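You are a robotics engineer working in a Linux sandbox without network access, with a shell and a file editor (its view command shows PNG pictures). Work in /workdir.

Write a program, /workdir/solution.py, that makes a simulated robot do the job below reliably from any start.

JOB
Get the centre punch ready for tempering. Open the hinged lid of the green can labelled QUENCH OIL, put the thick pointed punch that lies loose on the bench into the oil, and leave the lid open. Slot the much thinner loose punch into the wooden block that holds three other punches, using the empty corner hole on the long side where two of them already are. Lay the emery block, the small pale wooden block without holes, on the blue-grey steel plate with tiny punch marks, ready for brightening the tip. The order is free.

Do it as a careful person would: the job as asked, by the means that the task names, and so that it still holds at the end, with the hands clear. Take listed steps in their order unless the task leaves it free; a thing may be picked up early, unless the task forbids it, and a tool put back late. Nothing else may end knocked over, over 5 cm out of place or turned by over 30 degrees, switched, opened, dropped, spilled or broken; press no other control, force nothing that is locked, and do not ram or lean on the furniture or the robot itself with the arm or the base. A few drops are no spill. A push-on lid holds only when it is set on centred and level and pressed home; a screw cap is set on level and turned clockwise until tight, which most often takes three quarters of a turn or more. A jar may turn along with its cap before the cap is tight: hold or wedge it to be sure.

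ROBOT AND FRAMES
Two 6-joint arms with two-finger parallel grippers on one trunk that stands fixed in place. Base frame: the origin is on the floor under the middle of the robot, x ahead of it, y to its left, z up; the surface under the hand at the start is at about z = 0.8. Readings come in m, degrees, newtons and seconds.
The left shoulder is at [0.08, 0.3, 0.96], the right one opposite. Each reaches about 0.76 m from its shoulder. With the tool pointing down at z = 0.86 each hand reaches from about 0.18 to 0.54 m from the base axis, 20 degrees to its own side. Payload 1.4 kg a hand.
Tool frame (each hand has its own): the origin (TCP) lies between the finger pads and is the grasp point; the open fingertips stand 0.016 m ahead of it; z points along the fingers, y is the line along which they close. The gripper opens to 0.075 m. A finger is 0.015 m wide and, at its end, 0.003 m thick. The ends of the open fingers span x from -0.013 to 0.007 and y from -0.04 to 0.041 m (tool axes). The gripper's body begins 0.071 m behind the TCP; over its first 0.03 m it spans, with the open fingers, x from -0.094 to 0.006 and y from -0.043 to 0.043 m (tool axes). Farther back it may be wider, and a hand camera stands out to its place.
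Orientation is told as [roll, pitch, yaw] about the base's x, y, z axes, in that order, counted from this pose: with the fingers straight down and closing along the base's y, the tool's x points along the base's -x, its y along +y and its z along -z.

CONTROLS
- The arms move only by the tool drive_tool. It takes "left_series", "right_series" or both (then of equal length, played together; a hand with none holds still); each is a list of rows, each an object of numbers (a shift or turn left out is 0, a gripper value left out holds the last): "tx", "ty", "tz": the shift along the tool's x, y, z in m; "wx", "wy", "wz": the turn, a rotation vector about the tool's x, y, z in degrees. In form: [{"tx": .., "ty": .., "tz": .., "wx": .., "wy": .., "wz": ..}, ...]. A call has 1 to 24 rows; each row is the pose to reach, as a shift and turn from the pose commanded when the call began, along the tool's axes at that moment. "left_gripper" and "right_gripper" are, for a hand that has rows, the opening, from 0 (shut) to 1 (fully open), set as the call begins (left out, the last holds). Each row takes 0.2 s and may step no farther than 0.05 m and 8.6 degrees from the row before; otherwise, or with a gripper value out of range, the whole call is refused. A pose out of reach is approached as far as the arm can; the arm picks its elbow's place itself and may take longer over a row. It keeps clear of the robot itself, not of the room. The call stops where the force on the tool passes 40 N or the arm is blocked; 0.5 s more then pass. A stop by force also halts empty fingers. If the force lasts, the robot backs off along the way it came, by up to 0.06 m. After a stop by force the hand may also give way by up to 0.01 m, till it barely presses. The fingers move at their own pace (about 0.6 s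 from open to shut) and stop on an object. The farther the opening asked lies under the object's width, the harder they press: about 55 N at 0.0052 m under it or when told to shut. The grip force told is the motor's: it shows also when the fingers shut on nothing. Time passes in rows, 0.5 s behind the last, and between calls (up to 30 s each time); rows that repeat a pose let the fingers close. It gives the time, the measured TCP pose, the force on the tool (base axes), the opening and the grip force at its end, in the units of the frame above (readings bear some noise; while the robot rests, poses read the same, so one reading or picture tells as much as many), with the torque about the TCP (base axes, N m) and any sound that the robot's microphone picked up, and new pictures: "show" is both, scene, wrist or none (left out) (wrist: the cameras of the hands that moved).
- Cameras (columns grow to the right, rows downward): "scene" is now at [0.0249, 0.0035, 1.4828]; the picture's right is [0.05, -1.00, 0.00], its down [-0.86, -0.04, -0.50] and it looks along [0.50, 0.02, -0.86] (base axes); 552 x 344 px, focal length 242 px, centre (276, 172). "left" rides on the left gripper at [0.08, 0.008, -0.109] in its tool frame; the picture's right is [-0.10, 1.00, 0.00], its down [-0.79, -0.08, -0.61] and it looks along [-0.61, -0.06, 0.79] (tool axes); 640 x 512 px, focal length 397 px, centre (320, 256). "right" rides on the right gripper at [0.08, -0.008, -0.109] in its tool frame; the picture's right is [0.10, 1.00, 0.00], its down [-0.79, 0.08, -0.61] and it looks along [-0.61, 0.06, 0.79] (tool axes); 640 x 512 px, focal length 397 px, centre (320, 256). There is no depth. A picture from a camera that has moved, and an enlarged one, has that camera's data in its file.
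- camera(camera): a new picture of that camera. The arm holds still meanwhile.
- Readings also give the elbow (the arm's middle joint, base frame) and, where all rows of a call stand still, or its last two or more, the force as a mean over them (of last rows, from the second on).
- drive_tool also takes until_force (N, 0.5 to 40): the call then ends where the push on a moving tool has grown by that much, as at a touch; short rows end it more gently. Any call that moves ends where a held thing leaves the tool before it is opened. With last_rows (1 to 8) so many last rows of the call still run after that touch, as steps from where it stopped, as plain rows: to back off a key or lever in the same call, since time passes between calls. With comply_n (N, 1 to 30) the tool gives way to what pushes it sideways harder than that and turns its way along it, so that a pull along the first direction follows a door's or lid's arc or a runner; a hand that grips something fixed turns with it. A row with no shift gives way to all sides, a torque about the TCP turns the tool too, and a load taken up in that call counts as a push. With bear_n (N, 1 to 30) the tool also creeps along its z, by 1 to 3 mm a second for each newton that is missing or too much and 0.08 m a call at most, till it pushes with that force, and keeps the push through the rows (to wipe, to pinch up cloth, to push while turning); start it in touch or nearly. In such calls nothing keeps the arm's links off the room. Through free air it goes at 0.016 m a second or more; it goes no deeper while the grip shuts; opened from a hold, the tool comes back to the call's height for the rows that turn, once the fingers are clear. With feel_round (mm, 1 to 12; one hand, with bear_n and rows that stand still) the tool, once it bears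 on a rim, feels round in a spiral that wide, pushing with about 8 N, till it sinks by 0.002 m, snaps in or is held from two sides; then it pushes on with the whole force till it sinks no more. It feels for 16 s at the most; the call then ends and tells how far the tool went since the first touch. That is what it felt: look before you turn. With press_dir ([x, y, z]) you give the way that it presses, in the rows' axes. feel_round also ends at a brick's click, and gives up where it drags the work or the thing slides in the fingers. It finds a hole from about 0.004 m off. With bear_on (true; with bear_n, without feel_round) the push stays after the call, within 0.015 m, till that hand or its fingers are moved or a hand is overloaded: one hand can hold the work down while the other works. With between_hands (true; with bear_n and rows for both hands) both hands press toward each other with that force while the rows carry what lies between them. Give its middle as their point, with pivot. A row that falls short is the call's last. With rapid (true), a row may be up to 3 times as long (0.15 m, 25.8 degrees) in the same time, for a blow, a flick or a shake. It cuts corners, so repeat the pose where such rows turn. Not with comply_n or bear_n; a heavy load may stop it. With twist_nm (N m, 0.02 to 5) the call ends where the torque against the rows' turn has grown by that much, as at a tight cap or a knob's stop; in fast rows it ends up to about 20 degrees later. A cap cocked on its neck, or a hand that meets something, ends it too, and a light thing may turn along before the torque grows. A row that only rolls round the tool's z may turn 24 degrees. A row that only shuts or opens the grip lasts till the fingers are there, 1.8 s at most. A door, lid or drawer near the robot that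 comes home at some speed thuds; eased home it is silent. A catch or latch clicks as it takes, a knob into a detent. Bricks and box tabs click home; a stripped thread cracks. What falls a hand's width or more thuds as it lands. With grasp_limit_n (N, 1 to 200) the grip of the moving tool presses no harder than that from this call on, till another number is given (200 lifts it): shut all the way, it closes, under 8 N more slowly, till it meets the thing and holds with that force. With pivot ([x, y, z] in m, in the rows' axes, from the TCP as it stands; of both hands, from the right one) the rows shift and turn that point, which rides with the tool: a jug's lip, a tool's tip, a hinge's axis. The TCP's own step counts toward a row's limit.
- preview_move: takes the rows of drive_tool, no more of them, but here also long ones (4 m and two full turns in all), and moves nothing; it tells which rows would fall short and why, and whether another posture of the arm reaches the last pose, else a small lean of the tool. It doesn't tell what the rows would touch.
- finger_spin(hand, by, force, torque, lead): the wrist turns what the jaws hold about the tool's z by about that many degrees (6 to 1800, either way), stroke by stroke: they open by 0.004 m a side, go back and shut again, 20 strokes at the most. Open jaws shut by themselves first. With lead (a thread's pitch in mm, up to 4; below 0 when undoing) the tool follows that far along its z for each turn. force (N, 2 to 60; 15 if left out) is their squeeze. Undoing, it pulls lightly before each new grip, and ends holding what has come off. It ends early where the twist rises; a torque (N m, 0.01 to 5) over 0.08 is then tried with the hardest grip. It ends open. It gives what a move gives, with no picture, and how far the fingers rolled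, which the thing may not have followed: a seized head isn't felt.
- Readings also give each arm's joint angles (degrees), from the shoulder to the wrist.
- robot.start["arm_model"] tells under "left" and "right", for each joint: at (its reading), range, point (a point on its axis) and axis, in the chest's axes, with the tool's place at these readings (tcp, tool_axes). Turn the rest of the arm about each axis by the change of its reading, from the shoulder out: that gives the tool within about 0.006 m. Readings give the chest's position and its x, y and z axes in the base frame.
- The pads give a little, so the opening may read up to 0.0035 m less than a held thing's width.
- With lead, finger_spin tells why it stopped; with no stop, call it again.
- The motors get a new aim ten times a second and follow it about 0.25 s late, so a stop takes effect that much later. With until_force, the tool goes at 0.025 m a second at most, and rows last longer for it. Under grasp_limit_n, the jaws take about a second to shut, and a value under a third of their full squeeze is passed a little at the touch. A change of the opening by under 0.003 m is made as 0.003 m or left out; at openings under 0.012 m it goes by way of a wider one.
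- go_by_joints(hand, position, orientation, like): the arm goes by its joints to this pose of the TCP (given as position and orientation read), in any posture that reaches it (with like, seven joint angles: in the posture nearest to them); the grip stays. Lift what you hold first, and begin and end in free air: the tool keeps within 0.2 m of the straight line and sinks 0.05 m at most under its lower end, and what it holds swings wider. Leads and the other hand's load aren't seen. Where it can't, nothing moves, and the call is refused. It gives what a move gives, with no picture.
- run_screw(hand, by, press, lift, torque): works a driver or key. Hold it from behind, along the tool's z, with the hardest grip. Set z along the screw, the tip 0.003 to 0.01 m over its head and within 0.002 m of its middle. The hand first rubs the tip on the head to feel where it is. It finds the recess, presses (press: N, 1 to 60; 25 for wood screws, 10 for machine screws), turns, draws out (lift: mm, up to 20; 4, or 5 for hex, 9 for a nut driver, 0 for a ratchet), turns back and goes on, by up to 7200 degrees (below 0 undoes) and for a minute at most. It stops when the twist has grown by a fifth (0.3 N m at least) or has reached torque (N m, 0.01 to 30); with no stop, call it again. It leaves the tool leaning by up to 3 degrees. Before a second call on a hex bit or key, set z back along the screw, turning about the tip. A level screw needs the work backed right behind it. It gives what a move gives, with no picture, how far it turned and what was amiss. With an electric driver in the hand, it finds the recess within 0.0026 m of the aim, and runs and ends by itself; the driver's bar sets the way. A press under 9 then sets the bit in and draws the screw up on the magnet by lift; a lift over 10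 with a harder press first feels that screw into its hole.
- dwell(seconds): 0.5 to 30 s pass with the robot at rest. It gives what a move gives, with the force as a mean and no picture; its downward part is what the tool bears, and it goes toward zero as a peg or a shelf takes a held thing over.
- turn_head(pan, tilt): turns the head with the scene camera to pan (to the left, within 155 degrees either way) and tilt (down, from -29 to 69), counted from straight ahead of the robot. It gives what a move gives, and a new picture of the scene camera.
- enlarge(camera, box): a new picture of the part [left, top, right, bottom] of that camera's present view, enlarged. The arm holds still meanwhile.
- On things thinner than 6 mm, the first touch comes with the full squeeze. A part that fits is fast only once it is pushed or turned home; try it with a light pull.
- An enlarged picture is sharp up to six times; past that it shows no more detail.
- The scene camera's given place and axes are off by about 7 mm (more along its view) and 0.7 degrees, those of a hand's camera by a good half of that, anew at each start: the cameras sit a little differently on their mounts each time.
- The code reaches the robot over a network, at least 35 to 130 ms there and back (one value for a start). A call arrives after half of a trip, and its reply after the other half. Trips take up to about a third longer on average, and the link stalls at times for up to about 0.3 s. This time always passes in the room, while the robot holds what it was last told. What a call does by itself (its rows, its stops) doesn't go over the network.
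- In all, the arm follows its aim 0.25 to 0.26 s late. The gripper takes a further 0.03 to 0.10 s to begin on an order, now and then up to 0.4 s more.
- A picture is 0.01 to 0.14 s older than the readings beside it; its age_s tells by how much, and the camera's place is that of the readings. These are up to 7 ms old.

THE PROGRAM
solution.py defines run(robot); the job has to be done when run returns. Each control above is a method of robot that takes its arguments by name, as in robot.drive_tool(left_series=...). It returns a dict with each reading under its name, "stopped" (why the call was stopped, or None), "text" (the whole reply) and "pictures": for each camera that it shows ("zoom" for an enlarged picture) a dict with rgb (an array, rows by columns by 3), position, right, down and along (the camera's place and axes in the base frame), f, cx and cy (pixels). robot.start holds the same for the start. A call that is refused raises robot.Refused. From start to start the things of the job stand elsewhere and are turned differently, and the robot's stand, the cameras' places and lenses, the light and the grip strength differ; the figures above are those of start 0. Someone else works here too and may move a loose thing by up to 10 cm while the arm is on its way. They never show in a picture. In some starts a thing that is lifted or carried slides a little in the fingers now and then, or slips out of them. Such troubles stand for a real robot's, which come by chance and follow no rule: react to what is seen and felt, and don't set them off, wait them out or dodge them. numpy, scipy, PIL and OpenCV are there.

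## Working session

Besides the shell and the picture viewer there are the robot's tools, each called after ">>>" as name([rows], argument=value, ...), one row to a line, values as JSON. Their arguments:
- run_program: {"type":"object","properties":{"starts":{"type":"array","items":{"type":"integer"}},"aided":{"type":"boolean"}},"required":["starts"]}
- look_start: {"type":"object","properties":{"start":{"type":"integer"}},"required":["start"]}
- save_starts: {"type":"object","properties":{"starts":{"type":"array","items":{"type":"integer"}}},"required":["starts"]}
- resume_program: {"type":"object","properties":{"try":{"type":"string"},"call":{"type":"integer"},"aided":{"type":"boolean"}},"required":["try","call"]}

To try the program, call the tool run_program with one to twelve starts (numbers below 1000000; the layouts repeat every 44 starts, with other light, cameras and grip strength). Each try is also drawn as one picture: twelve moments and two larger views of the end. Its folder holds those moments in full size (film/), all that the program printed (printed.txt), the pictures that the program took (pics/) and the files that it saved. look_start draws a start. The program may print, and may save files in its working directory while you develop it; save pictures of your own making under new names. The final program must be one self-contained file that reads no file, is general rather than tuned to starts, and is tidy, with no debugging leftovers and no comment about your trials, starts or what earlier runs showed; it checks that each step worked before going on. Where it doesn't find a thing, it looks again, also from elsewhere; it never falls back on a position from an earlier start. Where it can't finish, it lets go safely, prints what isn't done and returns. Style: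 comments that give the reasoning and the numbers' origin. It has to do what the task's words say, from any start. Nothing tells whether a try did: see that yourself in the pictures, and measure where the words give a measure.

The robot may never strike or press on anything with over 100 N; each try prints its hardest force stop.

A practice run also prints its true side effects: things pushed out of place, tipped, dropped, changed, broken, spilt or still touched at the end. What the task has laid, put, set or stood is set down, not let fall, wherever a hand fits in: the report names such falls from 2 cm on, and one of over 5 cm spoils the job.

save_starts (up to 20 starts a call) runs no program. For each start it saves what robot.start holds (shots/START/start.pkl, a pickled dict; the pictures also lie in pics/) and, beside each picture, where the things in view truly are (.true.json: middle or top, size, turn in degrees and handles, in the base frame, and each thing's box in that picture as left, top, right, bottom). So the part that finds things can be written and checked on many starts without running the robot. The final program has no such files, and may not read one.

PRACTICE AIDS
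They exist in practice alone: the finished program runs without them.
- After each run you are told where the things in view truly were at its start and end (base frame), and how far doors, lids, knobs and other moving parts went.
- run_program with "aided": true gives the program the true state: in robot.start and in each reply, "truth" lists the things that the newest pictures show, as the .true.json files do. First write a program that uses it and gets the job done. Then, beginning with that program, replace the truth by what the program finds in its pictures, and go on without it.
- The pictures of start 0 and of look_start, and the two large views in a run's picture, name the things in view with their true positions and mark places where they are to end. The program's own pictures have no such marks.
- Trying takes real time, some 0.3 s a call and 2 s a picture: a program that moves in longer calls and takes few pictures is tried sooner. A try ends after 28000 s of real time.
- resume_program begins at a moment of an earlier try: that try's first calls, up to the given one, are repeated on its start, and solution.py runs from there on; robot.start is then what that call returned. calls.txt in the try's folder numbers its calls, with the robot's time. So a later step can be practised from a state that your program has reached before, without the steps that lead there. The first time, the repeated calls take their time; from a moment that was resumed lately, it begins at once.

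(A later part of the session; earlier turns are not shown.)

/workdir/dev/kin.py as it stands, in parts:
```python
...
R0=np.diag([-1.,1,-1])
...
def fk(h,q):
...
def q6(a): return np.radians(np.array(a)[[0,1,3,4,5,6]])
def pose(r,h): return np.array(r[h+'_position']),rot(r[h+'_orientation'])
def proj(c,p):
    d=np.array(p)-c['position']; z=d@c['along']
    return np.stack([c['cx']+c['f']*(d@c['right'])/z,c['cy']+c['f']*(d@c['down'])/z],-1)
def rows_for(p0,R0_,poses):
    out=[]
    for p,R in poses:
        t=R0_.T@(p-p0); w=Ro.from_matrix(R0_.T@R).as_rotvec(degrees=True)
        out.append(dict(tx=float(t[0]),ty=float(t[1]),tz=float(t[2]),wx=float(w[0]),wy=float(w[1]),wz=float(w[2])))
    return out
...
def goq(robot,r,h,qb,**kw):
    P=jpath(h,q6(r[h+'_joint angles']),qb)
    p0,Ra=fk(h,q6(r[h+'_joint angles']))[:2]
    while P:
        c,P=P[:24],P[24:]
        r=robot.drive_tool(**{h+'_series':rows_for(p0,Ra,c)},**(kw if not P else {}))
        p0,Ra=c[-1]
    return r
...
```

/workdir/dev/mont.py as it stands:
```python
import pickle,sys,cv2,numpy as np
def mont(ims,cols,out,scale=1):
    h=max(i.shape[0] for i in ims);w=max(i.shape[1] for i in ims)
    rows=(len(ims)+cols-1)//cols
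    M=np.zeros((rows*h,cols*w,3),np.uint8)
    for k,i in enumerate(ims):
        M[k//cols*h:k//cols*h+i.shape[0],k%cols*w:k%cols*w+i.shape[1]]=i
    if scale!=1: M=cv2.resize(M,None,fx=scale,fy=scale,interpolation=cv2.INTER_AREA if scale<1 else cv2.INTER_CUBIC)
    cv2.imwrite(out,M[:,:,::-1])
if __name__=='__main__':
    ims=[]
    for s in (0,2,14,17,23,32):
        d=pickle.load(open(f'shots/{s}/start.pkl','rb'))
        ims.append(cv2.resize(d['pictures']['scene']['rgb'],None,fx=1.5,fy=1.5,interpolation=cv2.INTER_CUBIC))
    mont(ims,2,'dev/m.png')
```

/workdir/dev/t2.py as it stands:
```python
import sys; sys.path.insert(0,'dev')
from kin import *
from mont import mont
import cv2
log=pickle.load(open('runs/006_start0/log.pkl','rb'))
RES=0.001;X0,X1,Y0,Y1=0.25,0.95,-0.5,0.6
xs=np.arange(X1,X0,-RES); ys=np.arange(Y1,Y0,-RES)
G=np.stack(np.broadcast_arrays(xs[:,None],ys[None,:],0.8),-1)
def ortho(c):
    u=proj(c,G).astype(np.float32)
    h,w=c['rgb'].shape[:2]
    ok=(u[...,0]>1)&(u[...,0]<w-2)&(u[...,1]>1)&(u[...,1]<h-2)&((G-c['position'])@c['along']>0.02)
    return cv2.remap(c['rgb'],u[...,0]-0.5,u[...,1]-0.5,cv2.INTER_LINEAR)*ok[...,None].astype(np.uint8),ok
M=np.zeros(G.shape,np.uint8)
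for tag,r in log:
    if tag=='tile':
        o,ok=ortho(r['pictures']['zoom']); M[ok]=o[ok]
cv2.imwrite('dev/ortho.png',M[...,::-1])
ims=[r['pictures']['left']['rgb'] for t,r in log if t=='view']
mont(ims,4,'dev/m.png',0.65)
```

View /workdir/dev/ortho.png

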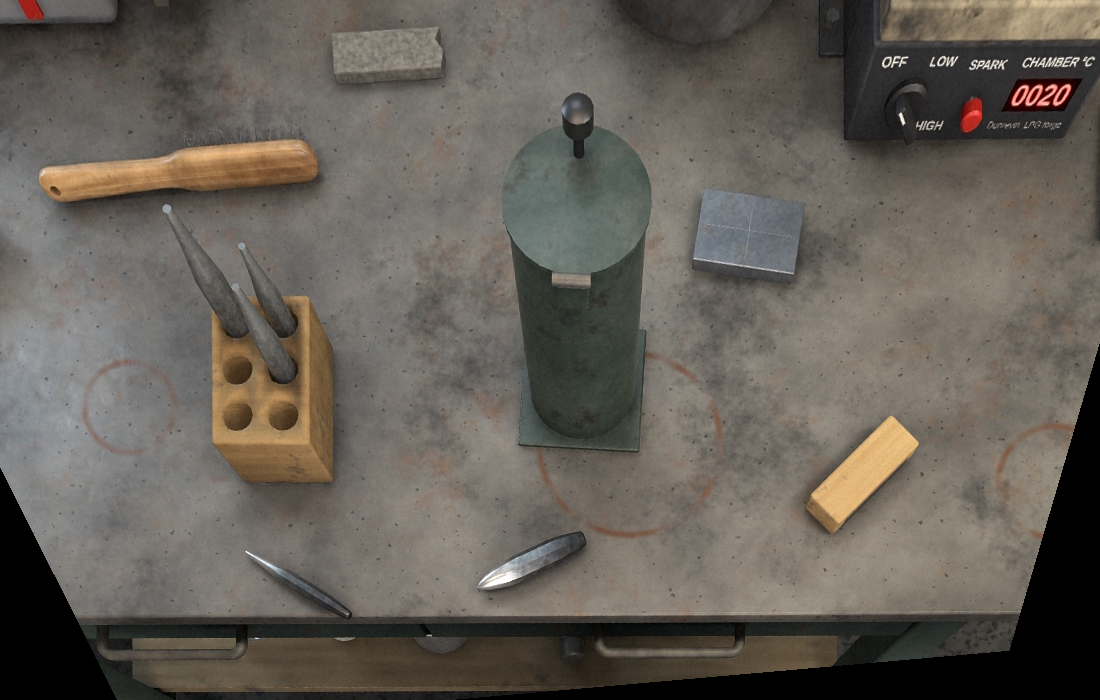

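View /workdir/dev/m.png

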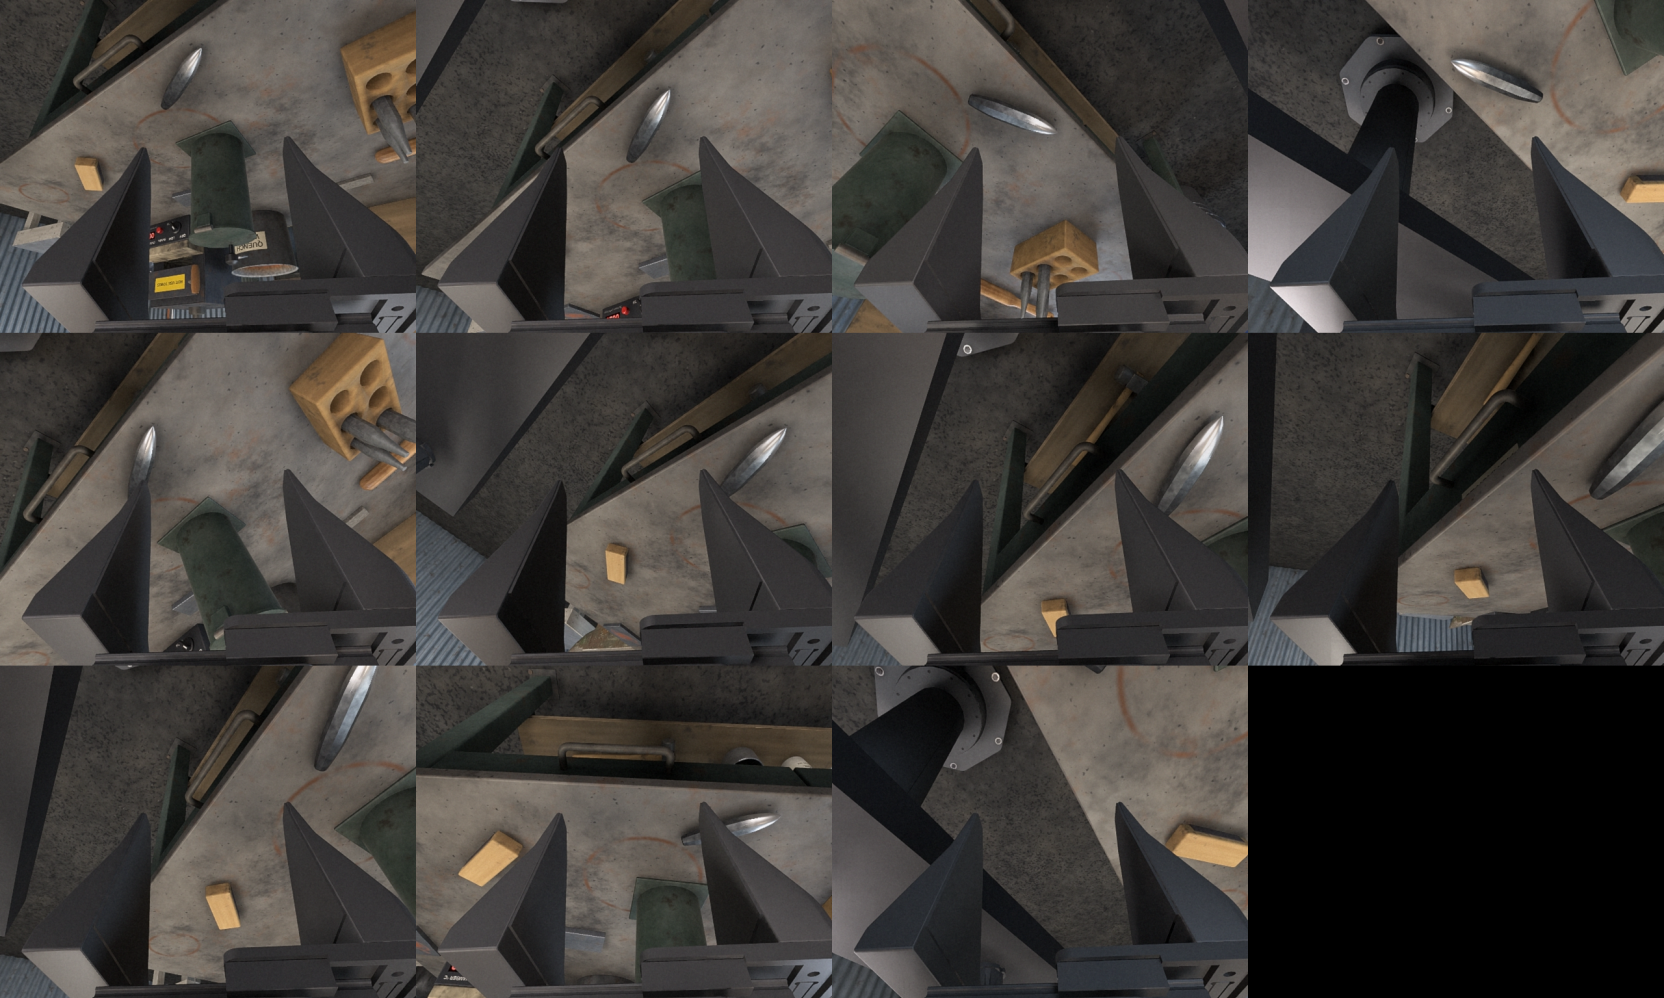

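```bash
cd /workdir; cat >> dev/t2.py <<'E'
from scipy.optimize import least_squares
def hp(o,ok):
    g=np.log(cv2.cvtColor(o,cv2.COLOR_RGB2GRAY).astype(np.float32)+10)
    m=ok.astype(np.float32)
    a=cv2.GaussianBlur(g*m,(0,0),1.0)/(cv2.GaussianBlur(m,(0,0),1.0)+1e-6)
    b=cv2.GaussianBlur(g*m,(0,0),6)/(cv2.GaussianBlur(m,(0,0),6)+1e-6)
    return np.clip(a-b,-0.15,0.15)*m
Mok=(M.sum(-1)>0)&(G[...,0]>0.345)
Mh=hp(M,Mok)
def finger_mask():
    m=np.ones((512,640),np.uint8)
    cv2.fillPoly(m,[np.array([[210,215],[240,220],[240,512],[20,512],[20,430]]),np.array([[428,200],[455,200],[640,380],[640,512],[428,512]]),np.array([[0,485],[335,485],[335,425],[640,425],[640,512],[0,512]])],0)
    return m
FM=finger_mask()
def moved(c,x):
    R=Ro.from_rotvec(x[3:]).as_matrix()
    return dict(c,position=c['position']+x[:3],right=R@c['right'],down=R@c['down'],along=R@c['along'])
def locate(c0):
    x=np.zeros(6)
    for S,P in ((35,24),(8,16),(4,12)):
        c=moved(c0,x)
        o,ok=ortho(c); u=proj(c,G).astype(np.float32)
        ok&=cv2.remap(FM,u[...,0],u[...,1],cv2.INTER_NEAREST)>0
        ok&=(np.linalg.norm(G-c['position'],axis=-1)<0.5)&(G[...,0]>0.345)
        oh=hp(o,ok)
        good=cv2.erode(ok.astype(np.uint8),np.ones((2*P+1,2*P+1),np.uint8))
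        A=[];B=[]
        for i in range(S+P,G.shape[0]-S-P-1,P):
            for j in range(S+P,G.shape[1]-S-P-1,P):
                if not good[i,j]: continue
                s=cv2.matchTemplate(Mh[i-P-S:i+P+S+1,j-P-S:j+P+S+1],oh[i-P:i+P+1,j-P:j+P+1],cv2.TM_CCOEFF_NORMED)
                _,mx,_,(b,a)=cv2.minMaxLoc(s)
                if mx<0.45 or a in(0,2*S) or b in (0,2*S): continue
                da=0.5*(s[a-1,b]-s[a+1,b])/(s[a-1,b]-2*mx+s[a+1,b]);db=0.5*(s[a,b-1]-s[a,b+1])/(s[a,b-1]-2*mx+s[a,b+1])
                A.append(u[i,j]);B.append(G[i,j]-RES*np.array([a+da-S,b+db-S,0]))
        A=np.array(A,float);B=np.array(B)
        if len(A)<6: return None
        H,inl=cv2.findHomography(A,B[:,:2]*1000,cv2.RANSAC,2.0)
        inl=inl.ravel()>0
        f=lambda x:np.r_[(proj(moved(c0,x),B[inl])-A[inl]).ravel(),x[:3]/0.01,x[3:]/0.1]
        x=least_squares(f,x,loss='soft_l1').x
    e=np.linalg.norm(proj(moved(c0,x),B[inl])-A[inl],axis=1)
    return x,inl.sum(),len(A),np.median(e)
for t,r in log:
    if t in('view','start','pose'):
        c=r['pictures']['left']; res=locate(c)
        if res is None: print(t,'none'); continue
        x,n,N,e=res; p,R=pose(r,'left')
        dR=Ro.from_rotvec(x[3:]).as_matrix(); tcp=c['position']+x[:3]+dR@(p-c['position'])
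        print(t,np.round(r['left_joint angles']),'cam',(x[:3]*1000).round(1),'rot',np.degrees(x[3:]).round(2),'tool',np.degrees(R.T@x[3:]).round(2),'tcp',((tcp-p)*1000).round(1),n,N,round(e,2))
E
time python3 dev/t2.py
```

```text
start [-0. 27.  0. 93. 60. 90. -0.] cam [ 2.7 -4.  -6. ] rot [-0.23 -0.02  2.12] tool [ 0.22 -0.01 -2.12] tcp [ 2.9 -1.5 -6. ] 233 252 0.43
pose none
pose none
pose none
pose none
pose none
pose none
pose none
view [ 30. -10.   0. 100.  70.  90.  -1.] cam [ 0.3 -3.  -7.3] rot [-0.41  0.3   1.89] tool [-0.18  0.06 -1.95] tcp [ 2.  -0.4 -7.4] 374 397 0.21
view [40.  9.  0. 91. 75. 90.  0.] cam [-1.  -1.5 -7.2] rot [ 0.21 -0.06  2.02] tool [-0.39  0.09 -1.99] tcp [ 1.3  1.2 -7.4] 362 389 0.21
view [40. 10.  0. 91. 75. 90. 90.] cam [ 8.6 -2.1 -7.8] rot [ 0.26 -0.91  1.98] tool [ 0.52 -0.95 -1.91] tcp [ 8.5  0.6 -6.5] 400 435 0.29
view [ 40.  10.   0.  90.  75.  90. -89.] cam [-1.3  7.2 -3.6] rot [ 1.3  -0.13  2.2 ] tool [ 0.73  1.28 -2.1 ] tcp [ 1.3  7.9 -5.1] 193 205 0.28
view [ 40.  10.   0.  90.  75. 109.  -1.] cam [ 0.2 -1.1 -8.2] rot [-0.16 -0.43  1.93] tool [-0.33  0.23 -1.95] tcp [ 2.1  1.5 -7.4] 382 409 0.24
view [40. 10.  0. 90. 75. 71.  0.] cam [-1.1 -2.6 -4.8] rot [0.87 0.42 1.52] tool [-0.52  0.34 -1.68] tcp [ 0.5 -0.1 -6.5] 168 182 0.22
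view [ 55.  14.   0. 105.  55.  89.   0.] cam [-0.6 -0.2 -6.5] rot [0.65 0.07 2.09] tool [-0.55  0.54 -2.05] tcp [ 2.1  2.7 -7.5] 149 160 0.19
view [ 55.  15.   0. 115.  30.  90.  -0.] cam [ 0.2 -1.3 -7.8] rot [0.44 0.38 1.9 ] tool [-0.58  0.59 -1.81] tcp [ 2.8  1.3 -9. ] 154 161 0.3
view [55. 30.  0. 71. 74. 90. -0.] cam [-0.9 -0.5 -7.8] rot [ 0.46 -0.19  2.11] tool [-0.59  0.28 -2.07] tcp [ 2.2  2.  -8.2] 271 301 0.26
view [55. 30.  0. 70. 75. 90. 60.] cam [ 5.  -4.7 -9.5] rot [ 0.43 -0.58  1.93] tool [-0.46 -0.76 -1.86] tcp [ 6.3 -1.  -8.7] 329 344 0.21
view [ 55.  31.   0.  69.  75.  90. -60.] cam [-2.7  5.3 -6.1] rot [ 1.39 -0.51  2.23] tool [ 0.02  1.64 -2.13] tcp [ 1.3  6.6 -8.2] 161 162 0.26
real	0m4.842s
user	0m4.623s
sys	0m0.532s
```

```bash
cd /workdir; cat > dev/t1.py <<'E'
import sys; sys.path.insert(0,'dev')
from kin import *
from mont import mont
import cv2
log=pickle.load(open('runs/006_start0/log.pkl','rb'))
H=[]
for tag,r in log:
    if tag=='pose': last=r
    if tag=='hand': H.append((last,r['pictures']['zoom']))
def rect(k,ax,val):
    r,c=H[k]; p,R=pose(r,'left')
    a=np.arange(-0.14,0.13,0.0004); z=np.arange(-0.22,0.04,0.0004)
    if ax==1: P=np.stack(np.broadcast_arrays(a[:,None],val,z[None,:]),-1)
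    else: P=np.stack(np.broadcast_arrays(val,a[:,None],z[None,:]),-1)
    u=proj(c,p+P@R.T).astype(np.float32)
    im=cv2.remap(c['rgb'],u[...,0]-.5,u[...,1]-.5,cv2.INTER_CUBIC)
    im=np.clip(im*1.5,0,255).astype(np.uint8)
    for v in np.arange(-0.14,0.13,0.02):
        i=int((v+0.14)/0.0004); cv2.line(im,(0,i),(700,i),(255,255,0) if abs(v)>1e-6 else (255,0,0),1); cv2.putText(im,'%d'%round(v*1000),(0,i),0,0.4,(0,255,0))
    for v in np.arange(-0.22,0.04,0.02):
        i=int((v+0.22)/0.0004); cv2.line(im,(i,0),(i,700),(255,255,0) if abs(v)>1e-6 else (255,0,0),1); cv2.putText(im,'%d'%round(v*1000),(i,12),0,0.4,(0,255,0))
    print(k,R.T@(c['position']-p))
    return im
mont([rect(3,1,0.04),rect(5,0,0.0)],2,'dev/m.png')
E
python3 dev/t1.py
```

```text
3 [-0.06234095 -0.44920373 -0.10361667]
5 [ 0.38424699  0.14307553 -0.09479288]
```

View /workdir/dev/m.png

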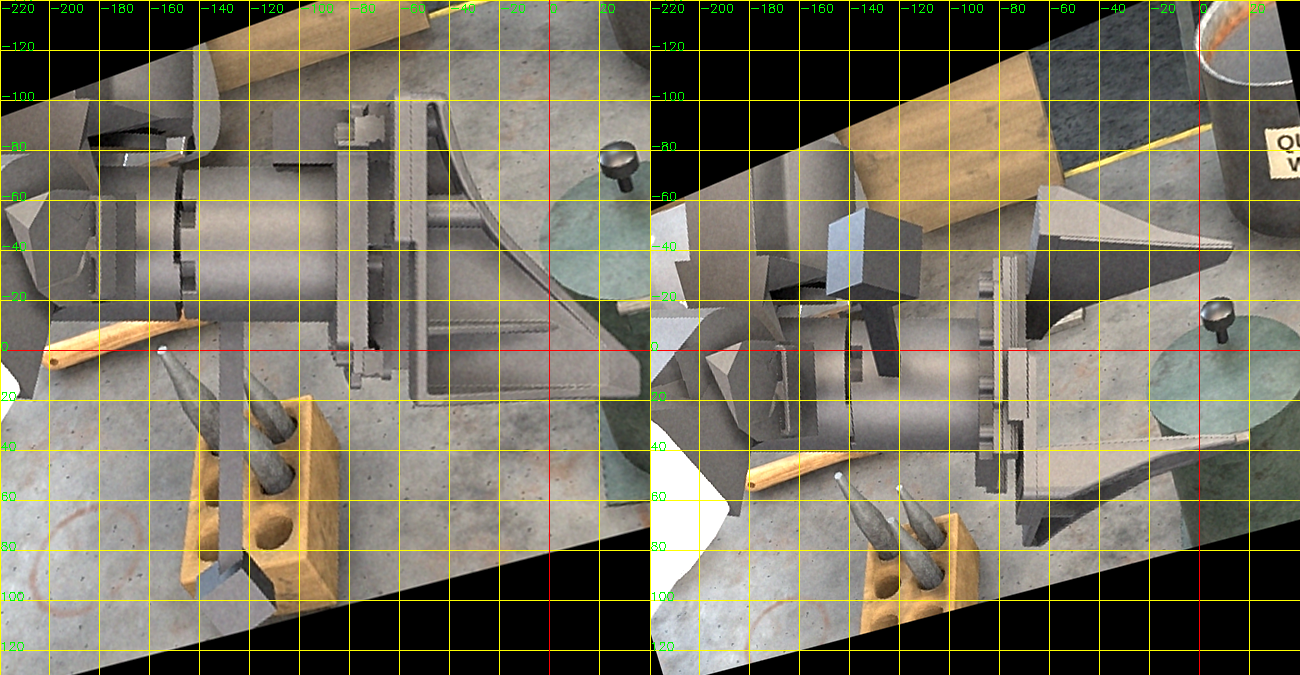

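```bash
cd /workdir; cat > dev/exp2.py <<'E'
def run(robot):
    r=robot.start; h='right'
    def show(tag,r,ref):
        p,R=pose(r,h); print(tag,((p-ref[0])*1000).round(1),Ro.from_matrix(R@ref[1].T).as_rotvec(degrees=True).round(1),r[h+'_force'],r['time'],r['stopped'])
    q=np.radians([-10,45,65,40,90,0]); ref=fk(h,q)[:2]; print(ref[0])
    r=goq(robot,r,h,np.radians([0,20,90,55,90,0]))
    r=goq(robot,r,h,q); show('arrive',r,ref)
    for i in range(2):
        r=robot.drive_tool(right_series=[{}]); show('zero',r,ref)
    R=ref[1]
    for ax in (0,1,2):
        for sg in (1,-1):
            for i in range(5):
                d=np.zeros(3); d[ax]=0.002*sg
                r=robot.drive_tool(right_series=rows_for(ref[0],R,[(ref[0]+d,R)])); show('ax%d %+d'%(ax,sg),r,ref)
    # closed loop
    for tgt in ([0.02,0,0],[0,0.03,0],[0,0,0.03],[-0.03,0.01,-0.01]):
        g=(ref[0]+tgt,R)
        for i in range(4):
            p,Rm=pose(r,h)
            r=robot.drive_tool(right_series=rows_for(p,Rm,[g])); show('loop %s'%tgt,r,g)
    # press on the table
    p,Rm=pose(r,h)
    r=robot.drive_tool(right_series=rows_for(p,Rm,[(p-[0,0,0.01*i],Rm) for i in range(1,15)]),until_force=5,right_gripper=0); show('touch',r,ref); print(r['text'])
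    for i in range(2):
        r=robot.drive_tool(right_series=[{}]); show('zero',r,ref)
    for i in range(5):
        p,Rm=pose(r,h)
        r=robot.drive_tool(right_series=rows_for(p,Rm,[(p-[0,0,0.003],Rm)])); show('press',r,ref)
    for i in range(8):
        p,Rm=pose(r,h)
        r=robot.drive_tool(right_series=rows_for(p,Rm,[(p+[0,0,0.003],Rm)])); show('lift',r,ref)
E
cat dev/kin.py dev/exp2.py > solution.py; python3 -c "
import sys; sys.path.insert(0,'dev')
from kin import *
print(fk('right',np.radians([-10,45,65,40,90,0]))[:2])"
```

```text
(array([ 0.591281  , -0.39367918,  0.88907121]), array([[-0.85286853,  0.17364818,  0.49240388],
       [ 0.15038373,  0.98480775, -0.08682409],
       [-0.5       ,  0.        , -0.8660254 ]]))
```

>>> run_program(starts=[8])

```text
start 8: the program ran to its end; ended at 56 s after 66 calls; force stops 0; side effects: none; picture: runs/007_start8/film.png
truly, at the start (base frame, m): quench can lid middle [0.533, 0.118, 0.986], turned to -0.0 degrees (shut 0.0, open 105.0); stout centre punch middle [0.33, -0.117, 0.811], turned 83.0 degrees; oil quench can middle [0.531, 0.118, 0.89], turned 76.0 degrees; medium pin punch middle [0.315, 0.12, 0.807], turned 103.0 degrees; second punch block hole top [0.438, 0.289, 0.812], turned -90.0 degrees; emery block middle [0.427, -0.047, 0.811], turned 179.0 degrees; scribed steel plate middle [0.652, -0.117, 0.806], turned 121.0 degrees; medium flat-nosed punch middle [0.48, 0.289, 0.877], turned -7.0 degrees; punch block middle [0.48, 0.31, 0.83], turned -90.0 degrees; short flat-nosed punch middle [0.522, 0.289, 0.872], turned -18.0 degrees; long flat-nosed punch middle [0.522, 0.331, 0.887], turned -17.0 degrees; punch drawer middle [0.47, 0.489, 0.692], slid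 to 0.0 (shut 0.0, open 0.33); abrasives drawer middle [0.47, -0.08, 0.692], slid to 0.0 (shut 0.0, open 0.33); wire brush middle [0.717, 0.409, 0.814], turned -86.0 degrees; forge gas knob middle [0.737, -0.288, 0.835], turned to 0.0 degrees (shut 0.0, open 160.0); spark button middle [0.735, -0.35, 0.833], slid to -0.0 (shut 0.0, open 0.006)
truly, at the end (base frame, m): quench can lid middle [0.533, 0.118, 0.986], turned to -0.0 degrees (shut 0.0, open 105.0); stout centre punch middle [0.33, -0.117, 0.811], turned 83.0 degrees; oil quench can middle [0.531, 0.118, 0.89], turned 76.0 degrees; medium pin punch middle [0.315, 0.12, 0.807], turned 103.0 degrees; second punch block hole top [0.438, 0.289, 0.812], turned -90.0 degrees; emery block middle [0.427, -0.047, 0.811], turned 179.0 degrees; scribed steel plate middle [0.652, -0.117, 0.806], turned 121.0 degrees; medium flat-nosed punch middle [0.48, 0.289, 0.877], turned -7.0 degrees; punch block middle [0.48, 0.31, 0.83], turned -90.0 degrees; short flat-nosed punch middle [0.522, 0.289, 0.872], turned -18.0 degrees; long flat-nosed punch middle [0.522, 0.331, 0.887], turned -17.0 degrees; spark button middle [0.735, -0.35, 0.833], slid to -0.0 (shut 0.0, open 0.006); forge gas knob middle [0.737, -0.288, 0.835], turned to 0.0 degrees (shut 0.0, open 160.0); rusty steel plate middle [0.71, -0.535, 0.805], turned -2.0 degrees; punch drawer middle [0.47, 0.489, 0.692], slid to 0.0 (shut 0.0, open 0.33); forge door middle [0.808, -0.345, 0.982], turned to 0.0 degrees (shut 0.0, open 110.0)
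truly, parts that move: quench can lid turns from 0 (shut) to 105 (open) degrees: -0 at the start, -0 to -0 on the way, -0 at the end; punch drawer slides from 0 (shut) to 330 (open) mm: 0 at the start, 0 to 0 on the way, 0 at the end; abrasives drawer slides from 0 (shut) to 330 (open) mm: 0 at the start, 0 to 0 on the way, 0 at the end; forge gas knob turns from 0 (shut) to 160 (open) degrees: 0 at the start, 0 to 0 on the way, 0 at the end; spark button slides from 0 (shut) to 6 (open) mm: -0 at the start, -0 to -0 on the way, -0 at the end; forge door turns from 0 (shut) to 110 (open) degrees: 0 at the start, 0 to 0 on the way, 0 at the end
-0.5] 38.2 None
loop [-0.03, 0.01, -0.01] [-0.4  0.9 -2.3] [-0.1  0.2  0.2] [2.8, -1.0, -1.4] 39.0 None
loop [-0.03, 0.01, -0.01] [ 0.1  0.4 -0.2] [-0.1  0.   0.2] [2.0, -0.7, -1.3] 39.8 None
loop [-0.03, 0.01, -0.01] [0.1 0.7 0.5] [-0.  -0.1 -0.1] [3.9, -1.3, -1.5] 40.6 None
touch [-25.1   9.6 -63.1] [-0.1 -1.5 -0.1] [7.5, -0.3, 0.3] 44.4 stopped in row 8 (right hand): the force on the tool changed by as much as was asked; the commanded pose now lies on the row's line, as far along as the tool got
time: 44.4
left_position: [0.3976, 0.303, 0.8859]
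left_orientation: [0.4, -0.2, 0.0]
left_force: [0.8, 0.8, -0.5]
left_ft_torque: [-0.03, 0.02, -0.03]
left_finger_gap: 0.075
left_grip_force: 0.0
left_joint angles: [-0.3, 26.7, 0.0, 93.1, 60.0, 90.4, -0.3]
left_elbow: [0.198, 0.3011, 1.196]
right_position: [0.5662, -0.3841, 0.826]
right_orientation: [0.2, -31.5, -10.2]
right_force: [7.5, -0.3, 0.3]
right_ft_torque: [-0.02, 0.13, 0.02]
right_finger_gap: 0.0
right_grip_force: 40.2
right_joint angles: [-9.4, 41.5, 0.0, 86.5, 20.4, 90.3, 0.7]
right_elbow: [0.2521, -0.332, 1.1579]
right joints allow a turn about the tool's z of: [120.0, -120.0]
chest position: [-0.0001, 0.0001, 0.96]
chest axes: [[1.0, 0.0, 0.0], [0.0, 1.0, 0.0], [0.0, 0.0, 1.0]]
head pan, tilt: [21.2, 55.6]
stopped in row 8 (right hand): the force on the tool changed by as much as was asked; the commanded pose now lies on the row's line, as far along as the tool got
zero [-25.3   9.6 -63.4] [-0.1 -1.5 -0.1] [-0.7, 0.0, 0.5] 45.2 None
zero [-25.3   9.6 -63.4] [-0.1 -1.5 -0.1] [-0.6, -0.6, -0.3] 46.0 None
press [-25.3   9.5 -63.6] [-0.1 -1.5 -0.2] [-0.3, -0.5, 0.6] 46.8 None
press [-25.5   9.9 -63.7] [-0.1 -1.4 -0.1] [-0.7, 0.4, 3.1] 47.6 None
press [-25.4  10.4 -64.1] [-0.1 -1.4 -0.1] [-0.4, -1.7, 4.4] 48.4 None
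press [-25.4  10.  -64.2] [-0.1 -1.5 -0.1] [-1.1, -0.2, 4.3] 49.2 None
press [-25.3  10.  -64.8] [-0.1 -1.5 -0.1] [-0.7, -0.1, 5.1] 50.0 None
lift [-25.3  10.  -64.5] [-0.1 -1.5 -0.1] [-1.5, -0.2, 4.8] 50.7 None
lift [-25.4   9.7 -64.1] [-0.1 -1.5 -0.1] [-2.5, 0.8, 3.8] 51.5 None
lift [-25.4   9.8 -63.8] [-0.1 -1.5 -0.1] [-2.1, -0.1, 2.3] 52.3 None
lift [-25.5   9.8 -63.7] [-0.1 -1.5 -0.1] [-1.5, 0.2, 0.6] 53.1 None
lift [-25.3  10.  -63.4] [-0.1 -1.5 -0.1] [-1.9, -0.3, 0.1] 53.9 None
lift [-26.5  10.1 -63.3] [-0.  -1.1 -0.1] [-1.5, -0.2, -1.3] 54.6 None
lift [-28.6  10.5 -63.2] [ 0.1 -0.6 -0.1] [-3.3, 1.0, -1.2] 55.4 None
lift [-29.6  10.6 -62.3] [ 0.1 -0.2 -0.1] [-1.4, -0.1, -1.9] 56.2 None
```

```bash
cd /workdir; head -50 runs/007_start8/printed.txt
```

```text
[ 0.591281   -0.39367918  0.88907121]
arrive [ 3.1  1.8 14.5] [-0.1 -1.3  0.4] [-10.5, 1.8, -1.3] 2.8 None
zero [ 3.1  1.5 14.6] [-0.1 -1.3  0.4] [-6.6, 1.8, -1.1] 3.5 None
zero [ 3.1  1.5 14.6] [-0.1 -1.3  0.4] [-6.6, 1.6, -0.8] 4.3 None
ax0 +1 [ 7.6  0.9 14.9] [-0.2 -1.7  0.4] [-11.6, 3.0, -1.9] 5.1 None
ax0 +1 [ 9.5  0.4 15.1] [-0.2 -1.9  0.4] [-7.5, 1.7, -2.1] 5.9 None
ax0 +1 [11.3  0.5 14.5] [-0.2 -1.9  0.4] [-7.0, 0.9, -1.5] 6.7 None
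ax0 +1 [13.1  0.3 15.1] [-0.2 -1.9  0.4] [-8.8, 0.8, -1.1] 7.5 None
ax0 +1 [15.7  0.7 15.6] [-0.2 -1.9  0.5] [-12.8, 1.9, -1.7] 8.3 None
ax0 -1 [15.4 -0.1 16.5] [-0.3 -2.   0.4] [4.0, -0.6, 1.6] 9.1 None
ax0 -1 [11.3  0.4  9.4] [-0.1 -0.9  0.4] [5.9, -0.6, 1.6] 9.9 None
ax0 -1 [8.1 0.9 3.7] [ 0.1 -0.2  0.4] [7.3, -1.8, 0.3] 10.7 None
ax0 -1 [6.3 0.8 3.5] [ 0.1 -0.2  0.4] [6.6, -0.3, 0.1] 11.4 None
ax0 -1 [4.4 1.4 3.3] [ 0.1 -0.2  0.4] [10.8, -1.6, 1.3] 12.2 None
ax1 +1 [3.6 2.5 2.8] [ 0.1 -0.2  0.4] [7.4, -1.6, -0.3] 13.0 None
ax1 +1 [4.1 3.4 3.9] [ 0.1 -0.3  0.4] [7.2, -1.8, -0.3] 13.8 None
ax1 +1 [4.2 4.7 3.9] [ 0.2 -0.2  0.3] [5.7, -2.1, 0.5] 14.6 None
ax1 +1 [3.9 6.3 3. ] [ 0.2 -0.3  0.3] [2.3, -2.0, -0.6] 15.4 None
ax1 +1 [4.  8.  3.7] [ 0.2 -0.3  0.3] [5.6, -1.9, -0.9] 16.2 None
ax1 -1 [3.9 7.5 3.7] [ 0.2 -0.3  0.2] [5.7, -0.8, -0.1] 17.0 None
ax1 -1 [3.7 6.5 3.5] [ 0.2 -0.3  0.1] [3.2, -0.8, -0.8] 17.7 None
ax1 -1 [3.5 5.1 3.8] [ 0.3 -0.4  0. ] [6.4, -0.6, -0.1] 18.5 None
ax1 -1 [3.8 4.6 4.1] [ 0.2 -0.4  0.1] [-1.8, 0.5, -1.1] 19.3 None
ax1 -1 [3.6 3.  4.3] [ 0.1 -0.4  0. ] [-1.2, 0.0, -2.0] 20.1 None
ax2 +1 [5.1 2.6 7.6] [ 0.  -0.8  0. ] [3.8, 0.3, -1.2] 20.9 None
ax2 +1 [4.  2.2 7.4] [ 0.1 -0.5  0. ] [-2.5, 0.9, -2.1] 21.7 None
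ax2 +1 [3.8 2.5 7.9] [ 0.1 -0.5 -0.1] [-1.0, 1.1, -2.7] 22.5 None
ax2 +1 [3.4 2.3 9.6] [ 0.1 -0.4 -0.1] [-1.3, 0.7, -1.9] 23.2 None
ax2 +1 [ 4.3  2.  13. ] [ 0.1 -0.6 -0.1] [-7.2, 1.3, -2.6] 24.0 None
ax2 -1 [ 4.4  2.  13.1] [ 0.1 -0.6 -0.1] [-0.3, 0.2, -1.2] 24.8 None
ax2 -1 [ 4.5  1.9 13.1] [ 0.1 -0.6 -0.1] [2.0, 0.3, 0.6] 25.6 None
ax2 -1 [ 5.3  1.9 12.5] [ 0.  -0.8 -0.1] [4.9, -0.5, 0.3] 26.4 None
ax2 -1 [ 4.7  2.  10. ] [ 0.  -0.7 -0.1] [5.0, -0.2, 0.8] 27.2 None
ax2 -1 [5.  1.7 8.7] [ 0.  -0.8 -0.1] [4.3, -0.5, 1.5] 27.9 None
loop [0.02, 0, 0] [ 0.5 -0.7  7.9] [-0.1 -1.6 -0.1] [-14.2, 2.6, -1.6] 28.7 None
loop [0.02, 0, 0] [-1.2 -0.2 -2. ] [0.1 0.5 0.1] [-8.8, 2.3, -0.6] 29.5 None
loop [0.02, 0, 0] [ 2.2  0.7 -0.3] [-0.  -0.   0.4] [-4.3, 0.1, 0.9] 30.3 None
loop [0.02, 0, 0] [-1.8 -0.  -7.3] [0.1 0.9 0.1] [5.0, -0.2, 0.4] 31.1 None
loop [0, 0.03, 0] [-0.2 -2.4 -2.9] [ 0.1  0.4 -0.1] [12.5, -2.3, 0.8] 31.9 None
loop [0, 0.03, 0] [-0.6 -0.3 -1.1] [-0.2  0.1 -0.2] [10.3, -0.3, 0.0] 32.7 None
loop [0, 0.03, 0] [-0.6 -0.2 -0.5] [-0.1  0.  -0.1] [-0.7, 0.3, -1.2] 33.4 None
loop [0, 0.03, 0] [-0.6 -0.  -0.4] [-0.1  0.  -0.1] [-0.7, -0.1, -1.2] 34.2 None
loop [0, 0, 0.03] [2.2 4.1 6.8] [-0.3 -1.3  0.3] [-0.7, 1.7, -2.2] 35.0 None
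loop [0, 0, 0.03] [-0.8 -1.   6.7] [-0.1 -0.5 -0.2] [-2.9, 1.8, -0.6] 35.8 None
loop [0, 0, 0.03] [-0.2 -0.7  0.5] [ 0.2  0.4 -0.2] [-1.0, 0.3, 1.2] 36.6 None
loop [0, 0, 0.03] [ 0.2  0.2 -4. ] [0.2 0.4 0.2] [3.6, -0.6, 0.1] 37.4 None
loop [-0.03, 0.01, -0.01] [-1.6 -3.3 -7.6] [ 0.2  0.8 -0.1] [10.7, -1.5, -0.5] 38.2 None
loop [-0.03, 0.01, -0.01] [-0.4  0.9 -2.3] [-0.1  0.2  0.2] [2.8, -1.0, -1.4] 39.0 None
loop [-0.03, 0.01, -0.01] [ 0.1  0.4 -0.2] [-0.1  0.   0.2] [2.0, -0.7, -1.3] 39.8 None
loop [-0.03, 0.01, -0.01] [0.1 0.7 0.5] [-0.  -0.1 -0.1] [3.9, -1.3, -1.5] 40.6 None
```

```bash
cd /workdir; cat > dev/exp3.py <<'E'
def run(robot):
    r=robot.start; h='right'; log=[]
    rng=np.random.default_rng(0)
    r=goq(robot,r,h,np.radians([0,20,90,55,90,0]))
    for base in ([-10,40,65,35,90,0],[-10,10,110,20,70,50]):
        q=np.radians(base)
        r=goq(robot,r,h,q)
        p,R,_=fk(h,q); o=Ro.from_matrix(R@R0).as_euler('xyz',degrees=True)
        r=robot.go_by_joints(hand=h,position=p.tolist(),orientation=o.tolist())
        qc=q.copy()
        def send(tag,qs):
            nonlocal qc
            p,R,_=fk(h,qc)
            r=robot.drive_tool(right_series=rows_for(p,R,[fk(h,x)[:2] for x in qs])); qc=qs[-1]
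            log.append((tag,np.degrees(qs),np.degrees(q6(r[h+'_joint angles'])),r[h+'_force'],r[h+'_ft_torque']))
            return r
        send('sync',[q])
        for i in range(30):
            send('rand',[q+np.radians(rng.uniform(-2,2,6))])
        for n in (1,4):
          for i in range(6):
            t=q+np.radians(rng.choice([-1,1],6)*(1.8))*(1 if i%2 else -1); a=qc
            send('ramp%d'%n,[a+(t-a)*k/n for k in range(1,n+1)])
        for i in range(8):
            t=q+np.radians(rng.uniform(-2,2,6)); send('pre',[t]); t=q+np.radians(rng.uniform(-1,1,6))
            A=np.radians([0.7,1.5,1.5,1.2,1.2,1.2])
            seq=[t]+[t+A*s*(-1)**k for k,s in enumerate(np.linspace(1.2,0.3,10))]+[t]
            r=send('dither',seq)
    pickle.dump(log,open('log.pkl','wb'))
E
cat dev/kin.py dev/exp3.py > solution.py
```

```text
(no output)
```

>>> run_program(starts=[8,14])

```text
start 8: the program crashed; ended at 29 s after 35 calls; force stops 0; side effects: none; picture: runs/008_start8/film.png
truly, at the start (base frame, m): quench can lid middle [0.533, 0.118, 0.986], turned to -0.0 degrees (shut 0.0, open 105.0); stout centre punch middle [0.33, -0.117, 0.811], turned 83.0 degrees; oil quench can middle [0.531, 0.118, 0.89], turned 76.0 degrees; medium pin punch middle [0.315, 0.12, 0.807], turned 103.0 degrees; second punch block hole top [0.438, 0.289, 0.812], turned -90.0 degrees; emery block middle [0.427, -0.047, 0.811], turned 179.0 degrees; scribed steel plate middle [0.652, -0.117, 0.806], turned 121.0 degrees; medium flat-nosed punch middle [0.48, 0.289, 0.877], turned -7.0 degrees; punch block middle [0.48, 0.31, 0.83], turned -90.0 degrees; short flat-nosed punch middle [0.522, 0.289, 0.872], turned -18.0 degrees; long flat-nosed punch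 middle [0.522, 0.331, 0.887], turned -17.0 degrees; punch drawer middle [0.47, 0.489, 0.692], slid to 0.0 (shut 0.0, open 0.33); abrasives drawer middle [0.47, -0.08, 0.692], slid to 0.0 (shut 0.0, open 0.33); wire brush middle [0.717, 0.409, 0.814], turned -86.0 degrees; forge gas knob middle [0.737, -0.288, 0.835], turned to 0.0 degrees (shut 0.0, open 160.0); spark button middle [0.735, -0.35, 0.833], slid to -0.0 (shut 0.0, open 0.006)
truly, at the end (base frame, m): quench can lid middle [0.533, 0.118, 0.986], turned to -0.0 degrees (shut 0.0, open 105.0); stout centre punch middle [0.33, -0.117, 0.811], turned 83.0 degrees; oil quench can middle [0.531, 0.118, 0.89], turned 76.0 degrees; medium pin punch middle [0.315, 0.12, 0.807], turned 103.0 degrees; second punch block hole top [0.438, 0.289, 0.812], turned -90.0 degrees; emery block middle [0.427, -0.047, 0.811], turned 179.0 degrees; scribed steel plate middle [0.652, -0.117, 0.806], turned 121.0 degrees; medium flat-nosed punch middle [0.48, 0.289, 0.877], turned -7.0 degrees; punch block middle [0.48, 0.31, 0.83], turned -90.0 degrees; short flat-nosed punch middle [0.522, 0.289, 0.872], turned -18.0 degrees; long flat-nosed punch middle [0.522, 0.331, 0.887], turned -17.0 degrees; spark button middle [0.735, -0.35, 0.833], slid to -0.0 (shut 0.0, open 0.006); forge gas knob middle [0.737, -0.288, 0.835], turned to 0.0 degrees (shut 0.0, open 160.0); rusty steel plate middle [0.71, -0.535, 0.805], turned -2.0 degrees; forge door middle [0.808, -0.345, 0.982], turned to 0.0 degrees (shut 0.0, open 110.0); punch drawer middle [0.47, 0.489, 0.692], slid to 0.0 (shut 0.0, open 0.33)
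truly, parts that move: quench can lid turns from 0 (shut) to 105 (open) degrees: -0 at the start, -0 to -0 on the way, -0 at the end; punch drawer slides from 0 (shut) to 330 (open) mm: 0 at the start, 0 to 0 on the way, 0 at the end; abrasives drawer slides from 0 (shut) to 330 (open) mm: 0 at the start, 0 to 0 on the way, 0 at the end; forge gas knob turns from 0 (shut) to 160 (open) degrees: 0 at the start, 0 to 0 on the way, 0 at the end; spark button slides from 0 (shut) to 6 (open) mm: -0 at the start, -0 to -0 on the way, -0 at the end; forge door turns from 0 (shut) to 110 (open) degrees: 0 at the start, 0 to 0 on the way, 0 at the end
Traceback (most recent call last):
  File "solution.py", line 83, in run
    send('ramp%d'%n,[a+(t-a)*k/n for k in range(1,n+1)])
    ~~~~^^^^^^^^^^^^^^^^^^^^^^^^^^^^^^^^^^^^^^^^^^^^^^^^
  File "solution.py", line 74, in send
    r=robot.drive_tool(right_series=rows_for(p,R,[fk(h,x)[:2] for x in qs])); qc=qs[-1]
Refused: row 1 steps farther than a row can; nothing moved

start 14: the program crashed; ended at 28 s after 35 calls; force stops 0; side effects: none; picture: runs/008_start14/film.png
truly, at the start (base frame, m): quench can lid middle [0.57, 0.273, 0.986], turned to -0.0 degrees (shut 0.0, open 105.0); stout centre punch middle [0.417, 0.25, 0.811], turned -79.0 degrees; oil quench can middle [0.568, 0.272, 0.89], turned 111.0 degrees; medium pin punch middle [0.347, 0.488, 0.807], turned -89.0 degrees; second punch block hole top [0.488, 0.539, 0.812], turned -90.0 degrees; emery block middle [0.611, 0.072, 0.811], turned 88.0 degrees; scribed steel plate middle [0.73, 0.179, 0.806], turned 116.0 degrees; abrasives drawer middle [0.52, 0.17, 0.692], slid to 0.0 (shut 0.0, open 0.33); medium flat-nosed punch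 middle [0.53, 0.539, 0.877], turned -7.0 degrees; punch block middle [0.53, 0.56, 0.83], turned -90.0 degrees; rusty steel plate middle [0.76, -0.285, 0.805], turned -2.0 degrees; spark button middle [0.785, -0.1, 0.833], slid to -0.0 (shut 0.0, open 0.006)
truly, at the end (base frame, m): quench can lid middle [0.57, 0.273, 0.986], turned to -0.0 degrees (shut 0.0, open 105.0); stout centre punch middle [0.417, 0.25, 0.811], turned -79.0 degrees; oil quench can middle [0.568, 0.272, 0.89], turned 111.0 degrees; medium pin punch middle [0.347, 0.488, 0.807], turned -89.0 degrees; second punch block hole top [0.488, 0.539, 0.812], turned -90.0 degrees; emery block middle [0.611, 0.072, 0.811], turned 88.0 degrees; scribed steel plate middle [0.73, 0.179, 0.806], turned 116.0 degrees; rusty steel plate middle [0.76, -0.285, 0.805], turned -2.0 degrees; abrasives drawer middle [0.52, 0.17, 0.692], slid to 0.0 (shut 0.0, open 0.33); medium flat-nosed punch middle [0.53, 0.539, 0.877], turned -7.0 degrees; punch block middle [0.53, 0.56, 0.83], turned -90.0 degrees; spark button middle [0.785, -0.1, 0.833], slid to -0.0 (shut 0.0, open 0.006); forge door middle [0.858, -0.095, 0.982], turned to 0.0 degrees (shut 0.0, open 110.0); forge gas knob middle [0.787, -0.038, 0.835], turned to 0.0 degrees (shut 0.0, open 160.0); gas forge cord middle [0.985, -0.269, 0.82]
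truly, parts that move: quench can lid turns from 0 (shut) to 105 (open) degrees: -0 at the start, -0 to -0 on the way, -0 at the end; abrasives drawer slides from 0 (shut) to 330 (open) mm: 0 at the start, 0 to 0 on the way, 0 at the end; spark button slides from 0 (shut) to 6 (open) mm: -0 at the start, -0 to -0 on the way, -0 at the end; forge gas knob turns from 0 (shut) to 160 (open) degrees: 0 at the start, 0 to 0 on the way, 0 at the end; forge door turns from 0 (shut) to 110 (open) degrees: 0 at the start, 0 to 0 on the way, 0 at the end
Traceback (most recent call last):
  File "solution.py", line 83, in run
    send('ramp%d'%n,[a+(t-a)*k/n for k in range(1,n+1)])
    ~~~~^^^^^^^^^^^^^^^^^^^^^^^^^^^^^^^^^^^^^^^^^^^^^^^^
  File "solution.py", line 74, in send
    r=robot.drive_tool(right_series=rows_for(p,R,[fk(h,x)[:2] for x in qs])); qc=qs[-1]
Refused: row 1 steps farther than a row can; nothing moved
```

```bash
cd /workdir; sed -i 's/rng.choice(\[-1,1\],6)\*(1.8))\*(1 if i%2 else -1)/np.array([1,1.5,-1.8,1.3,1.3,1.3]))*(1 if i%2 else -1)/; s/A=np.radians(\[0.7,1.5,1.5,1.2,1.2,1.2\])/A=np.radians([0.7,1.3,-1.5,1.2,1.2,1.2])/; s/^            r=robot.drive_tool(right_series=rows_for(p,R,\[fk(h,x)\[:2\] for x in qs\])); qc=qs\[-1\]/            try: r=robot.drive_tool(right_series=rows_for(p,R,[fk(h,x)[:2] for x in qs])); qc=qs[-1]\n            except robot.Refused: return None/' dev/exp3.py; cat dev/kin.py dev/exp3.py > solution.py; sed -n 10,22p dev/exp3.py
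```

```text
        qc=q.copy()
        def send(tag,qs):
            nonlocal qc
            p,R,_=fk(h,qc)
            try: r=robot.drive_tool(right_series=rows_for(p,R,[fk(h,x)[:2] for x in qs])); qc=qs[-1]
            except robot.Refused: return None
            log.append((tag,np.degrees(qs),np.degrees(q6(r[h+'_joint angles'])),r[h+'_force'],r[h+'_ft_torque']))
            return r
        send('sync',[q])
        for i in range(30):
            send('rand',[q+np.radians(rng.uniform(-2,2,6))])
        for n in (1,4):
          for i in range(6):
```

>>> run_program(starts=[8])

```text
start 8: the program ran to its end; ended at 144 s after 123 calls; force stops 0; side effects: none; picture: runs/009_start8/film.png
truly, at the start (base frame, m): quench can lid middle [0.533, 0.118, 0.986], turned to -0.0 degrees (shut 0.0, open 105.0); stout centre punch middle [0.33, -0.117, 0.811], turned 83.0 degrees; oil quench can middle [0.531, 0.118, 0.89], turned 76.0 degrees; medium pin punch middle [0.315, 0.12, 0.807], turned 103.0 degrees; second punch block hole top [0.438, 0.289, 0.812], turned -90.0 degrees; emery block middle [0.427, -0.047, 0.811], turned 179.0 degrees; scribed steel plate middle [0.652, -0.117, 0.806], turned 121.0 degrees; medium flat-nosed punch middle [0.48, 0.289, 0.877], turned -7.0 degrees; punch block middle [0.48, 0.31, 0.83], turned -90.0 degrees; short flat-nosed punch middle [0.522, 0.289, 0.872], turned -18.0 degrees; long flat-nosed punch middle [0.522, 0.331, 0.887], turned -17.0 degrees; punch drawer middle [0.47, 0.489, 0.692], slid to 0.0 (shut 0.0, open 0.33); abrasives drawer middle [0.47, -0.08, 0.692], slid to 0.0 (shut 0.0, open 0.33); wire brush middle [0.717, 0.409, 0.814], turned -86.0 degrees; forge gas knob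 middle [0.737, -0.288, 0.835], turned to 0.0 degrees (shut 0.0, open 160.0); spark button middle [0.735, -0.35, 0.833], slid to -0.0 (shut 0.0, open 0.006)
truly, at the end (base frame, m): quench can lid middle [0.533, 0.118, 0.986], turned to -0.0 degrees (shut 0.0, open 105.0); stout centre punch middle [0.33, -0.117, 0.811], turned 83.0 degrees; oil quench can middle [0.531, 0.118, 0.89], turned 76.0 degrees; medium pin punch middle [0.315, 0.12, 0.807], turned 103.0 degrees; second punch block hole top [0.438, 0.289, 0.812], turned -90.0 degrees; emery block middle [0.427, -0.047, 0.811], turned 179.0 degrees; scribed steel plate middle [0.652, -0.117, 0.806], turned 121.0 degrees; medium flat-nosed punch middle [0.48, 0.289, 0.877], turned -7.0 degrees; punch block middle [0.48, 0.31, 0.83], turned -90.0 degrees; short flat-nosed punch middle [0.522, 0.289, 0.872], turned -18.0 degrees; long flat-nosed punch middle [0.522, 0.331, 0.887], turned -17.0 degrees; forge gas knob middle [0.737, -0.288, 0.835], turned to 0.0 degrees (shut 0.0, open 160.0); spark button middle [0.735, -0.35, 0.833], slid to -0.0 (shut 0.0, open 0.006); punch drawer middle [0.47, 0.489, 0.692], slid to 0.0 (shut 0.0, open 0.33); forge door middle [0.808, -0.345, 0.982], turned to 0.0 degrees (shut 0.0, open 110.0); abrasives drawer middle [0.47, -0.08, 0.692], slid to 0.0 (shut 0.0, open 0.33)
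truly, parts that move: quench can lid turns from 0 (shut) to 105 (open) degrees: -0 at the start, -0 to -0 on the way, -0 at the end; punch drawer slides from 0 (shut) to 330 (open) mm: 0 at the start, 0 to 0 on the way, 0 at the end; abrasives drawer slides from 0 (shut) to 330 (open) mm: 0 at the start, 0 to 0 on the way, 0 at the end; forge gas knob turns from 0 (shut) to 160 (open) degrees: 0 at the start, 0 to 0 on the way, 0 at the end; spark button slides from 0 (shut) to 6 (open) mm: -0 at the start, -0 to -0 on the way, -0 at the end; forge door turns from 0 (shut) to 110 (open) degrees: 0 at the start, 0 to 0 on the way, 0 at the end
```

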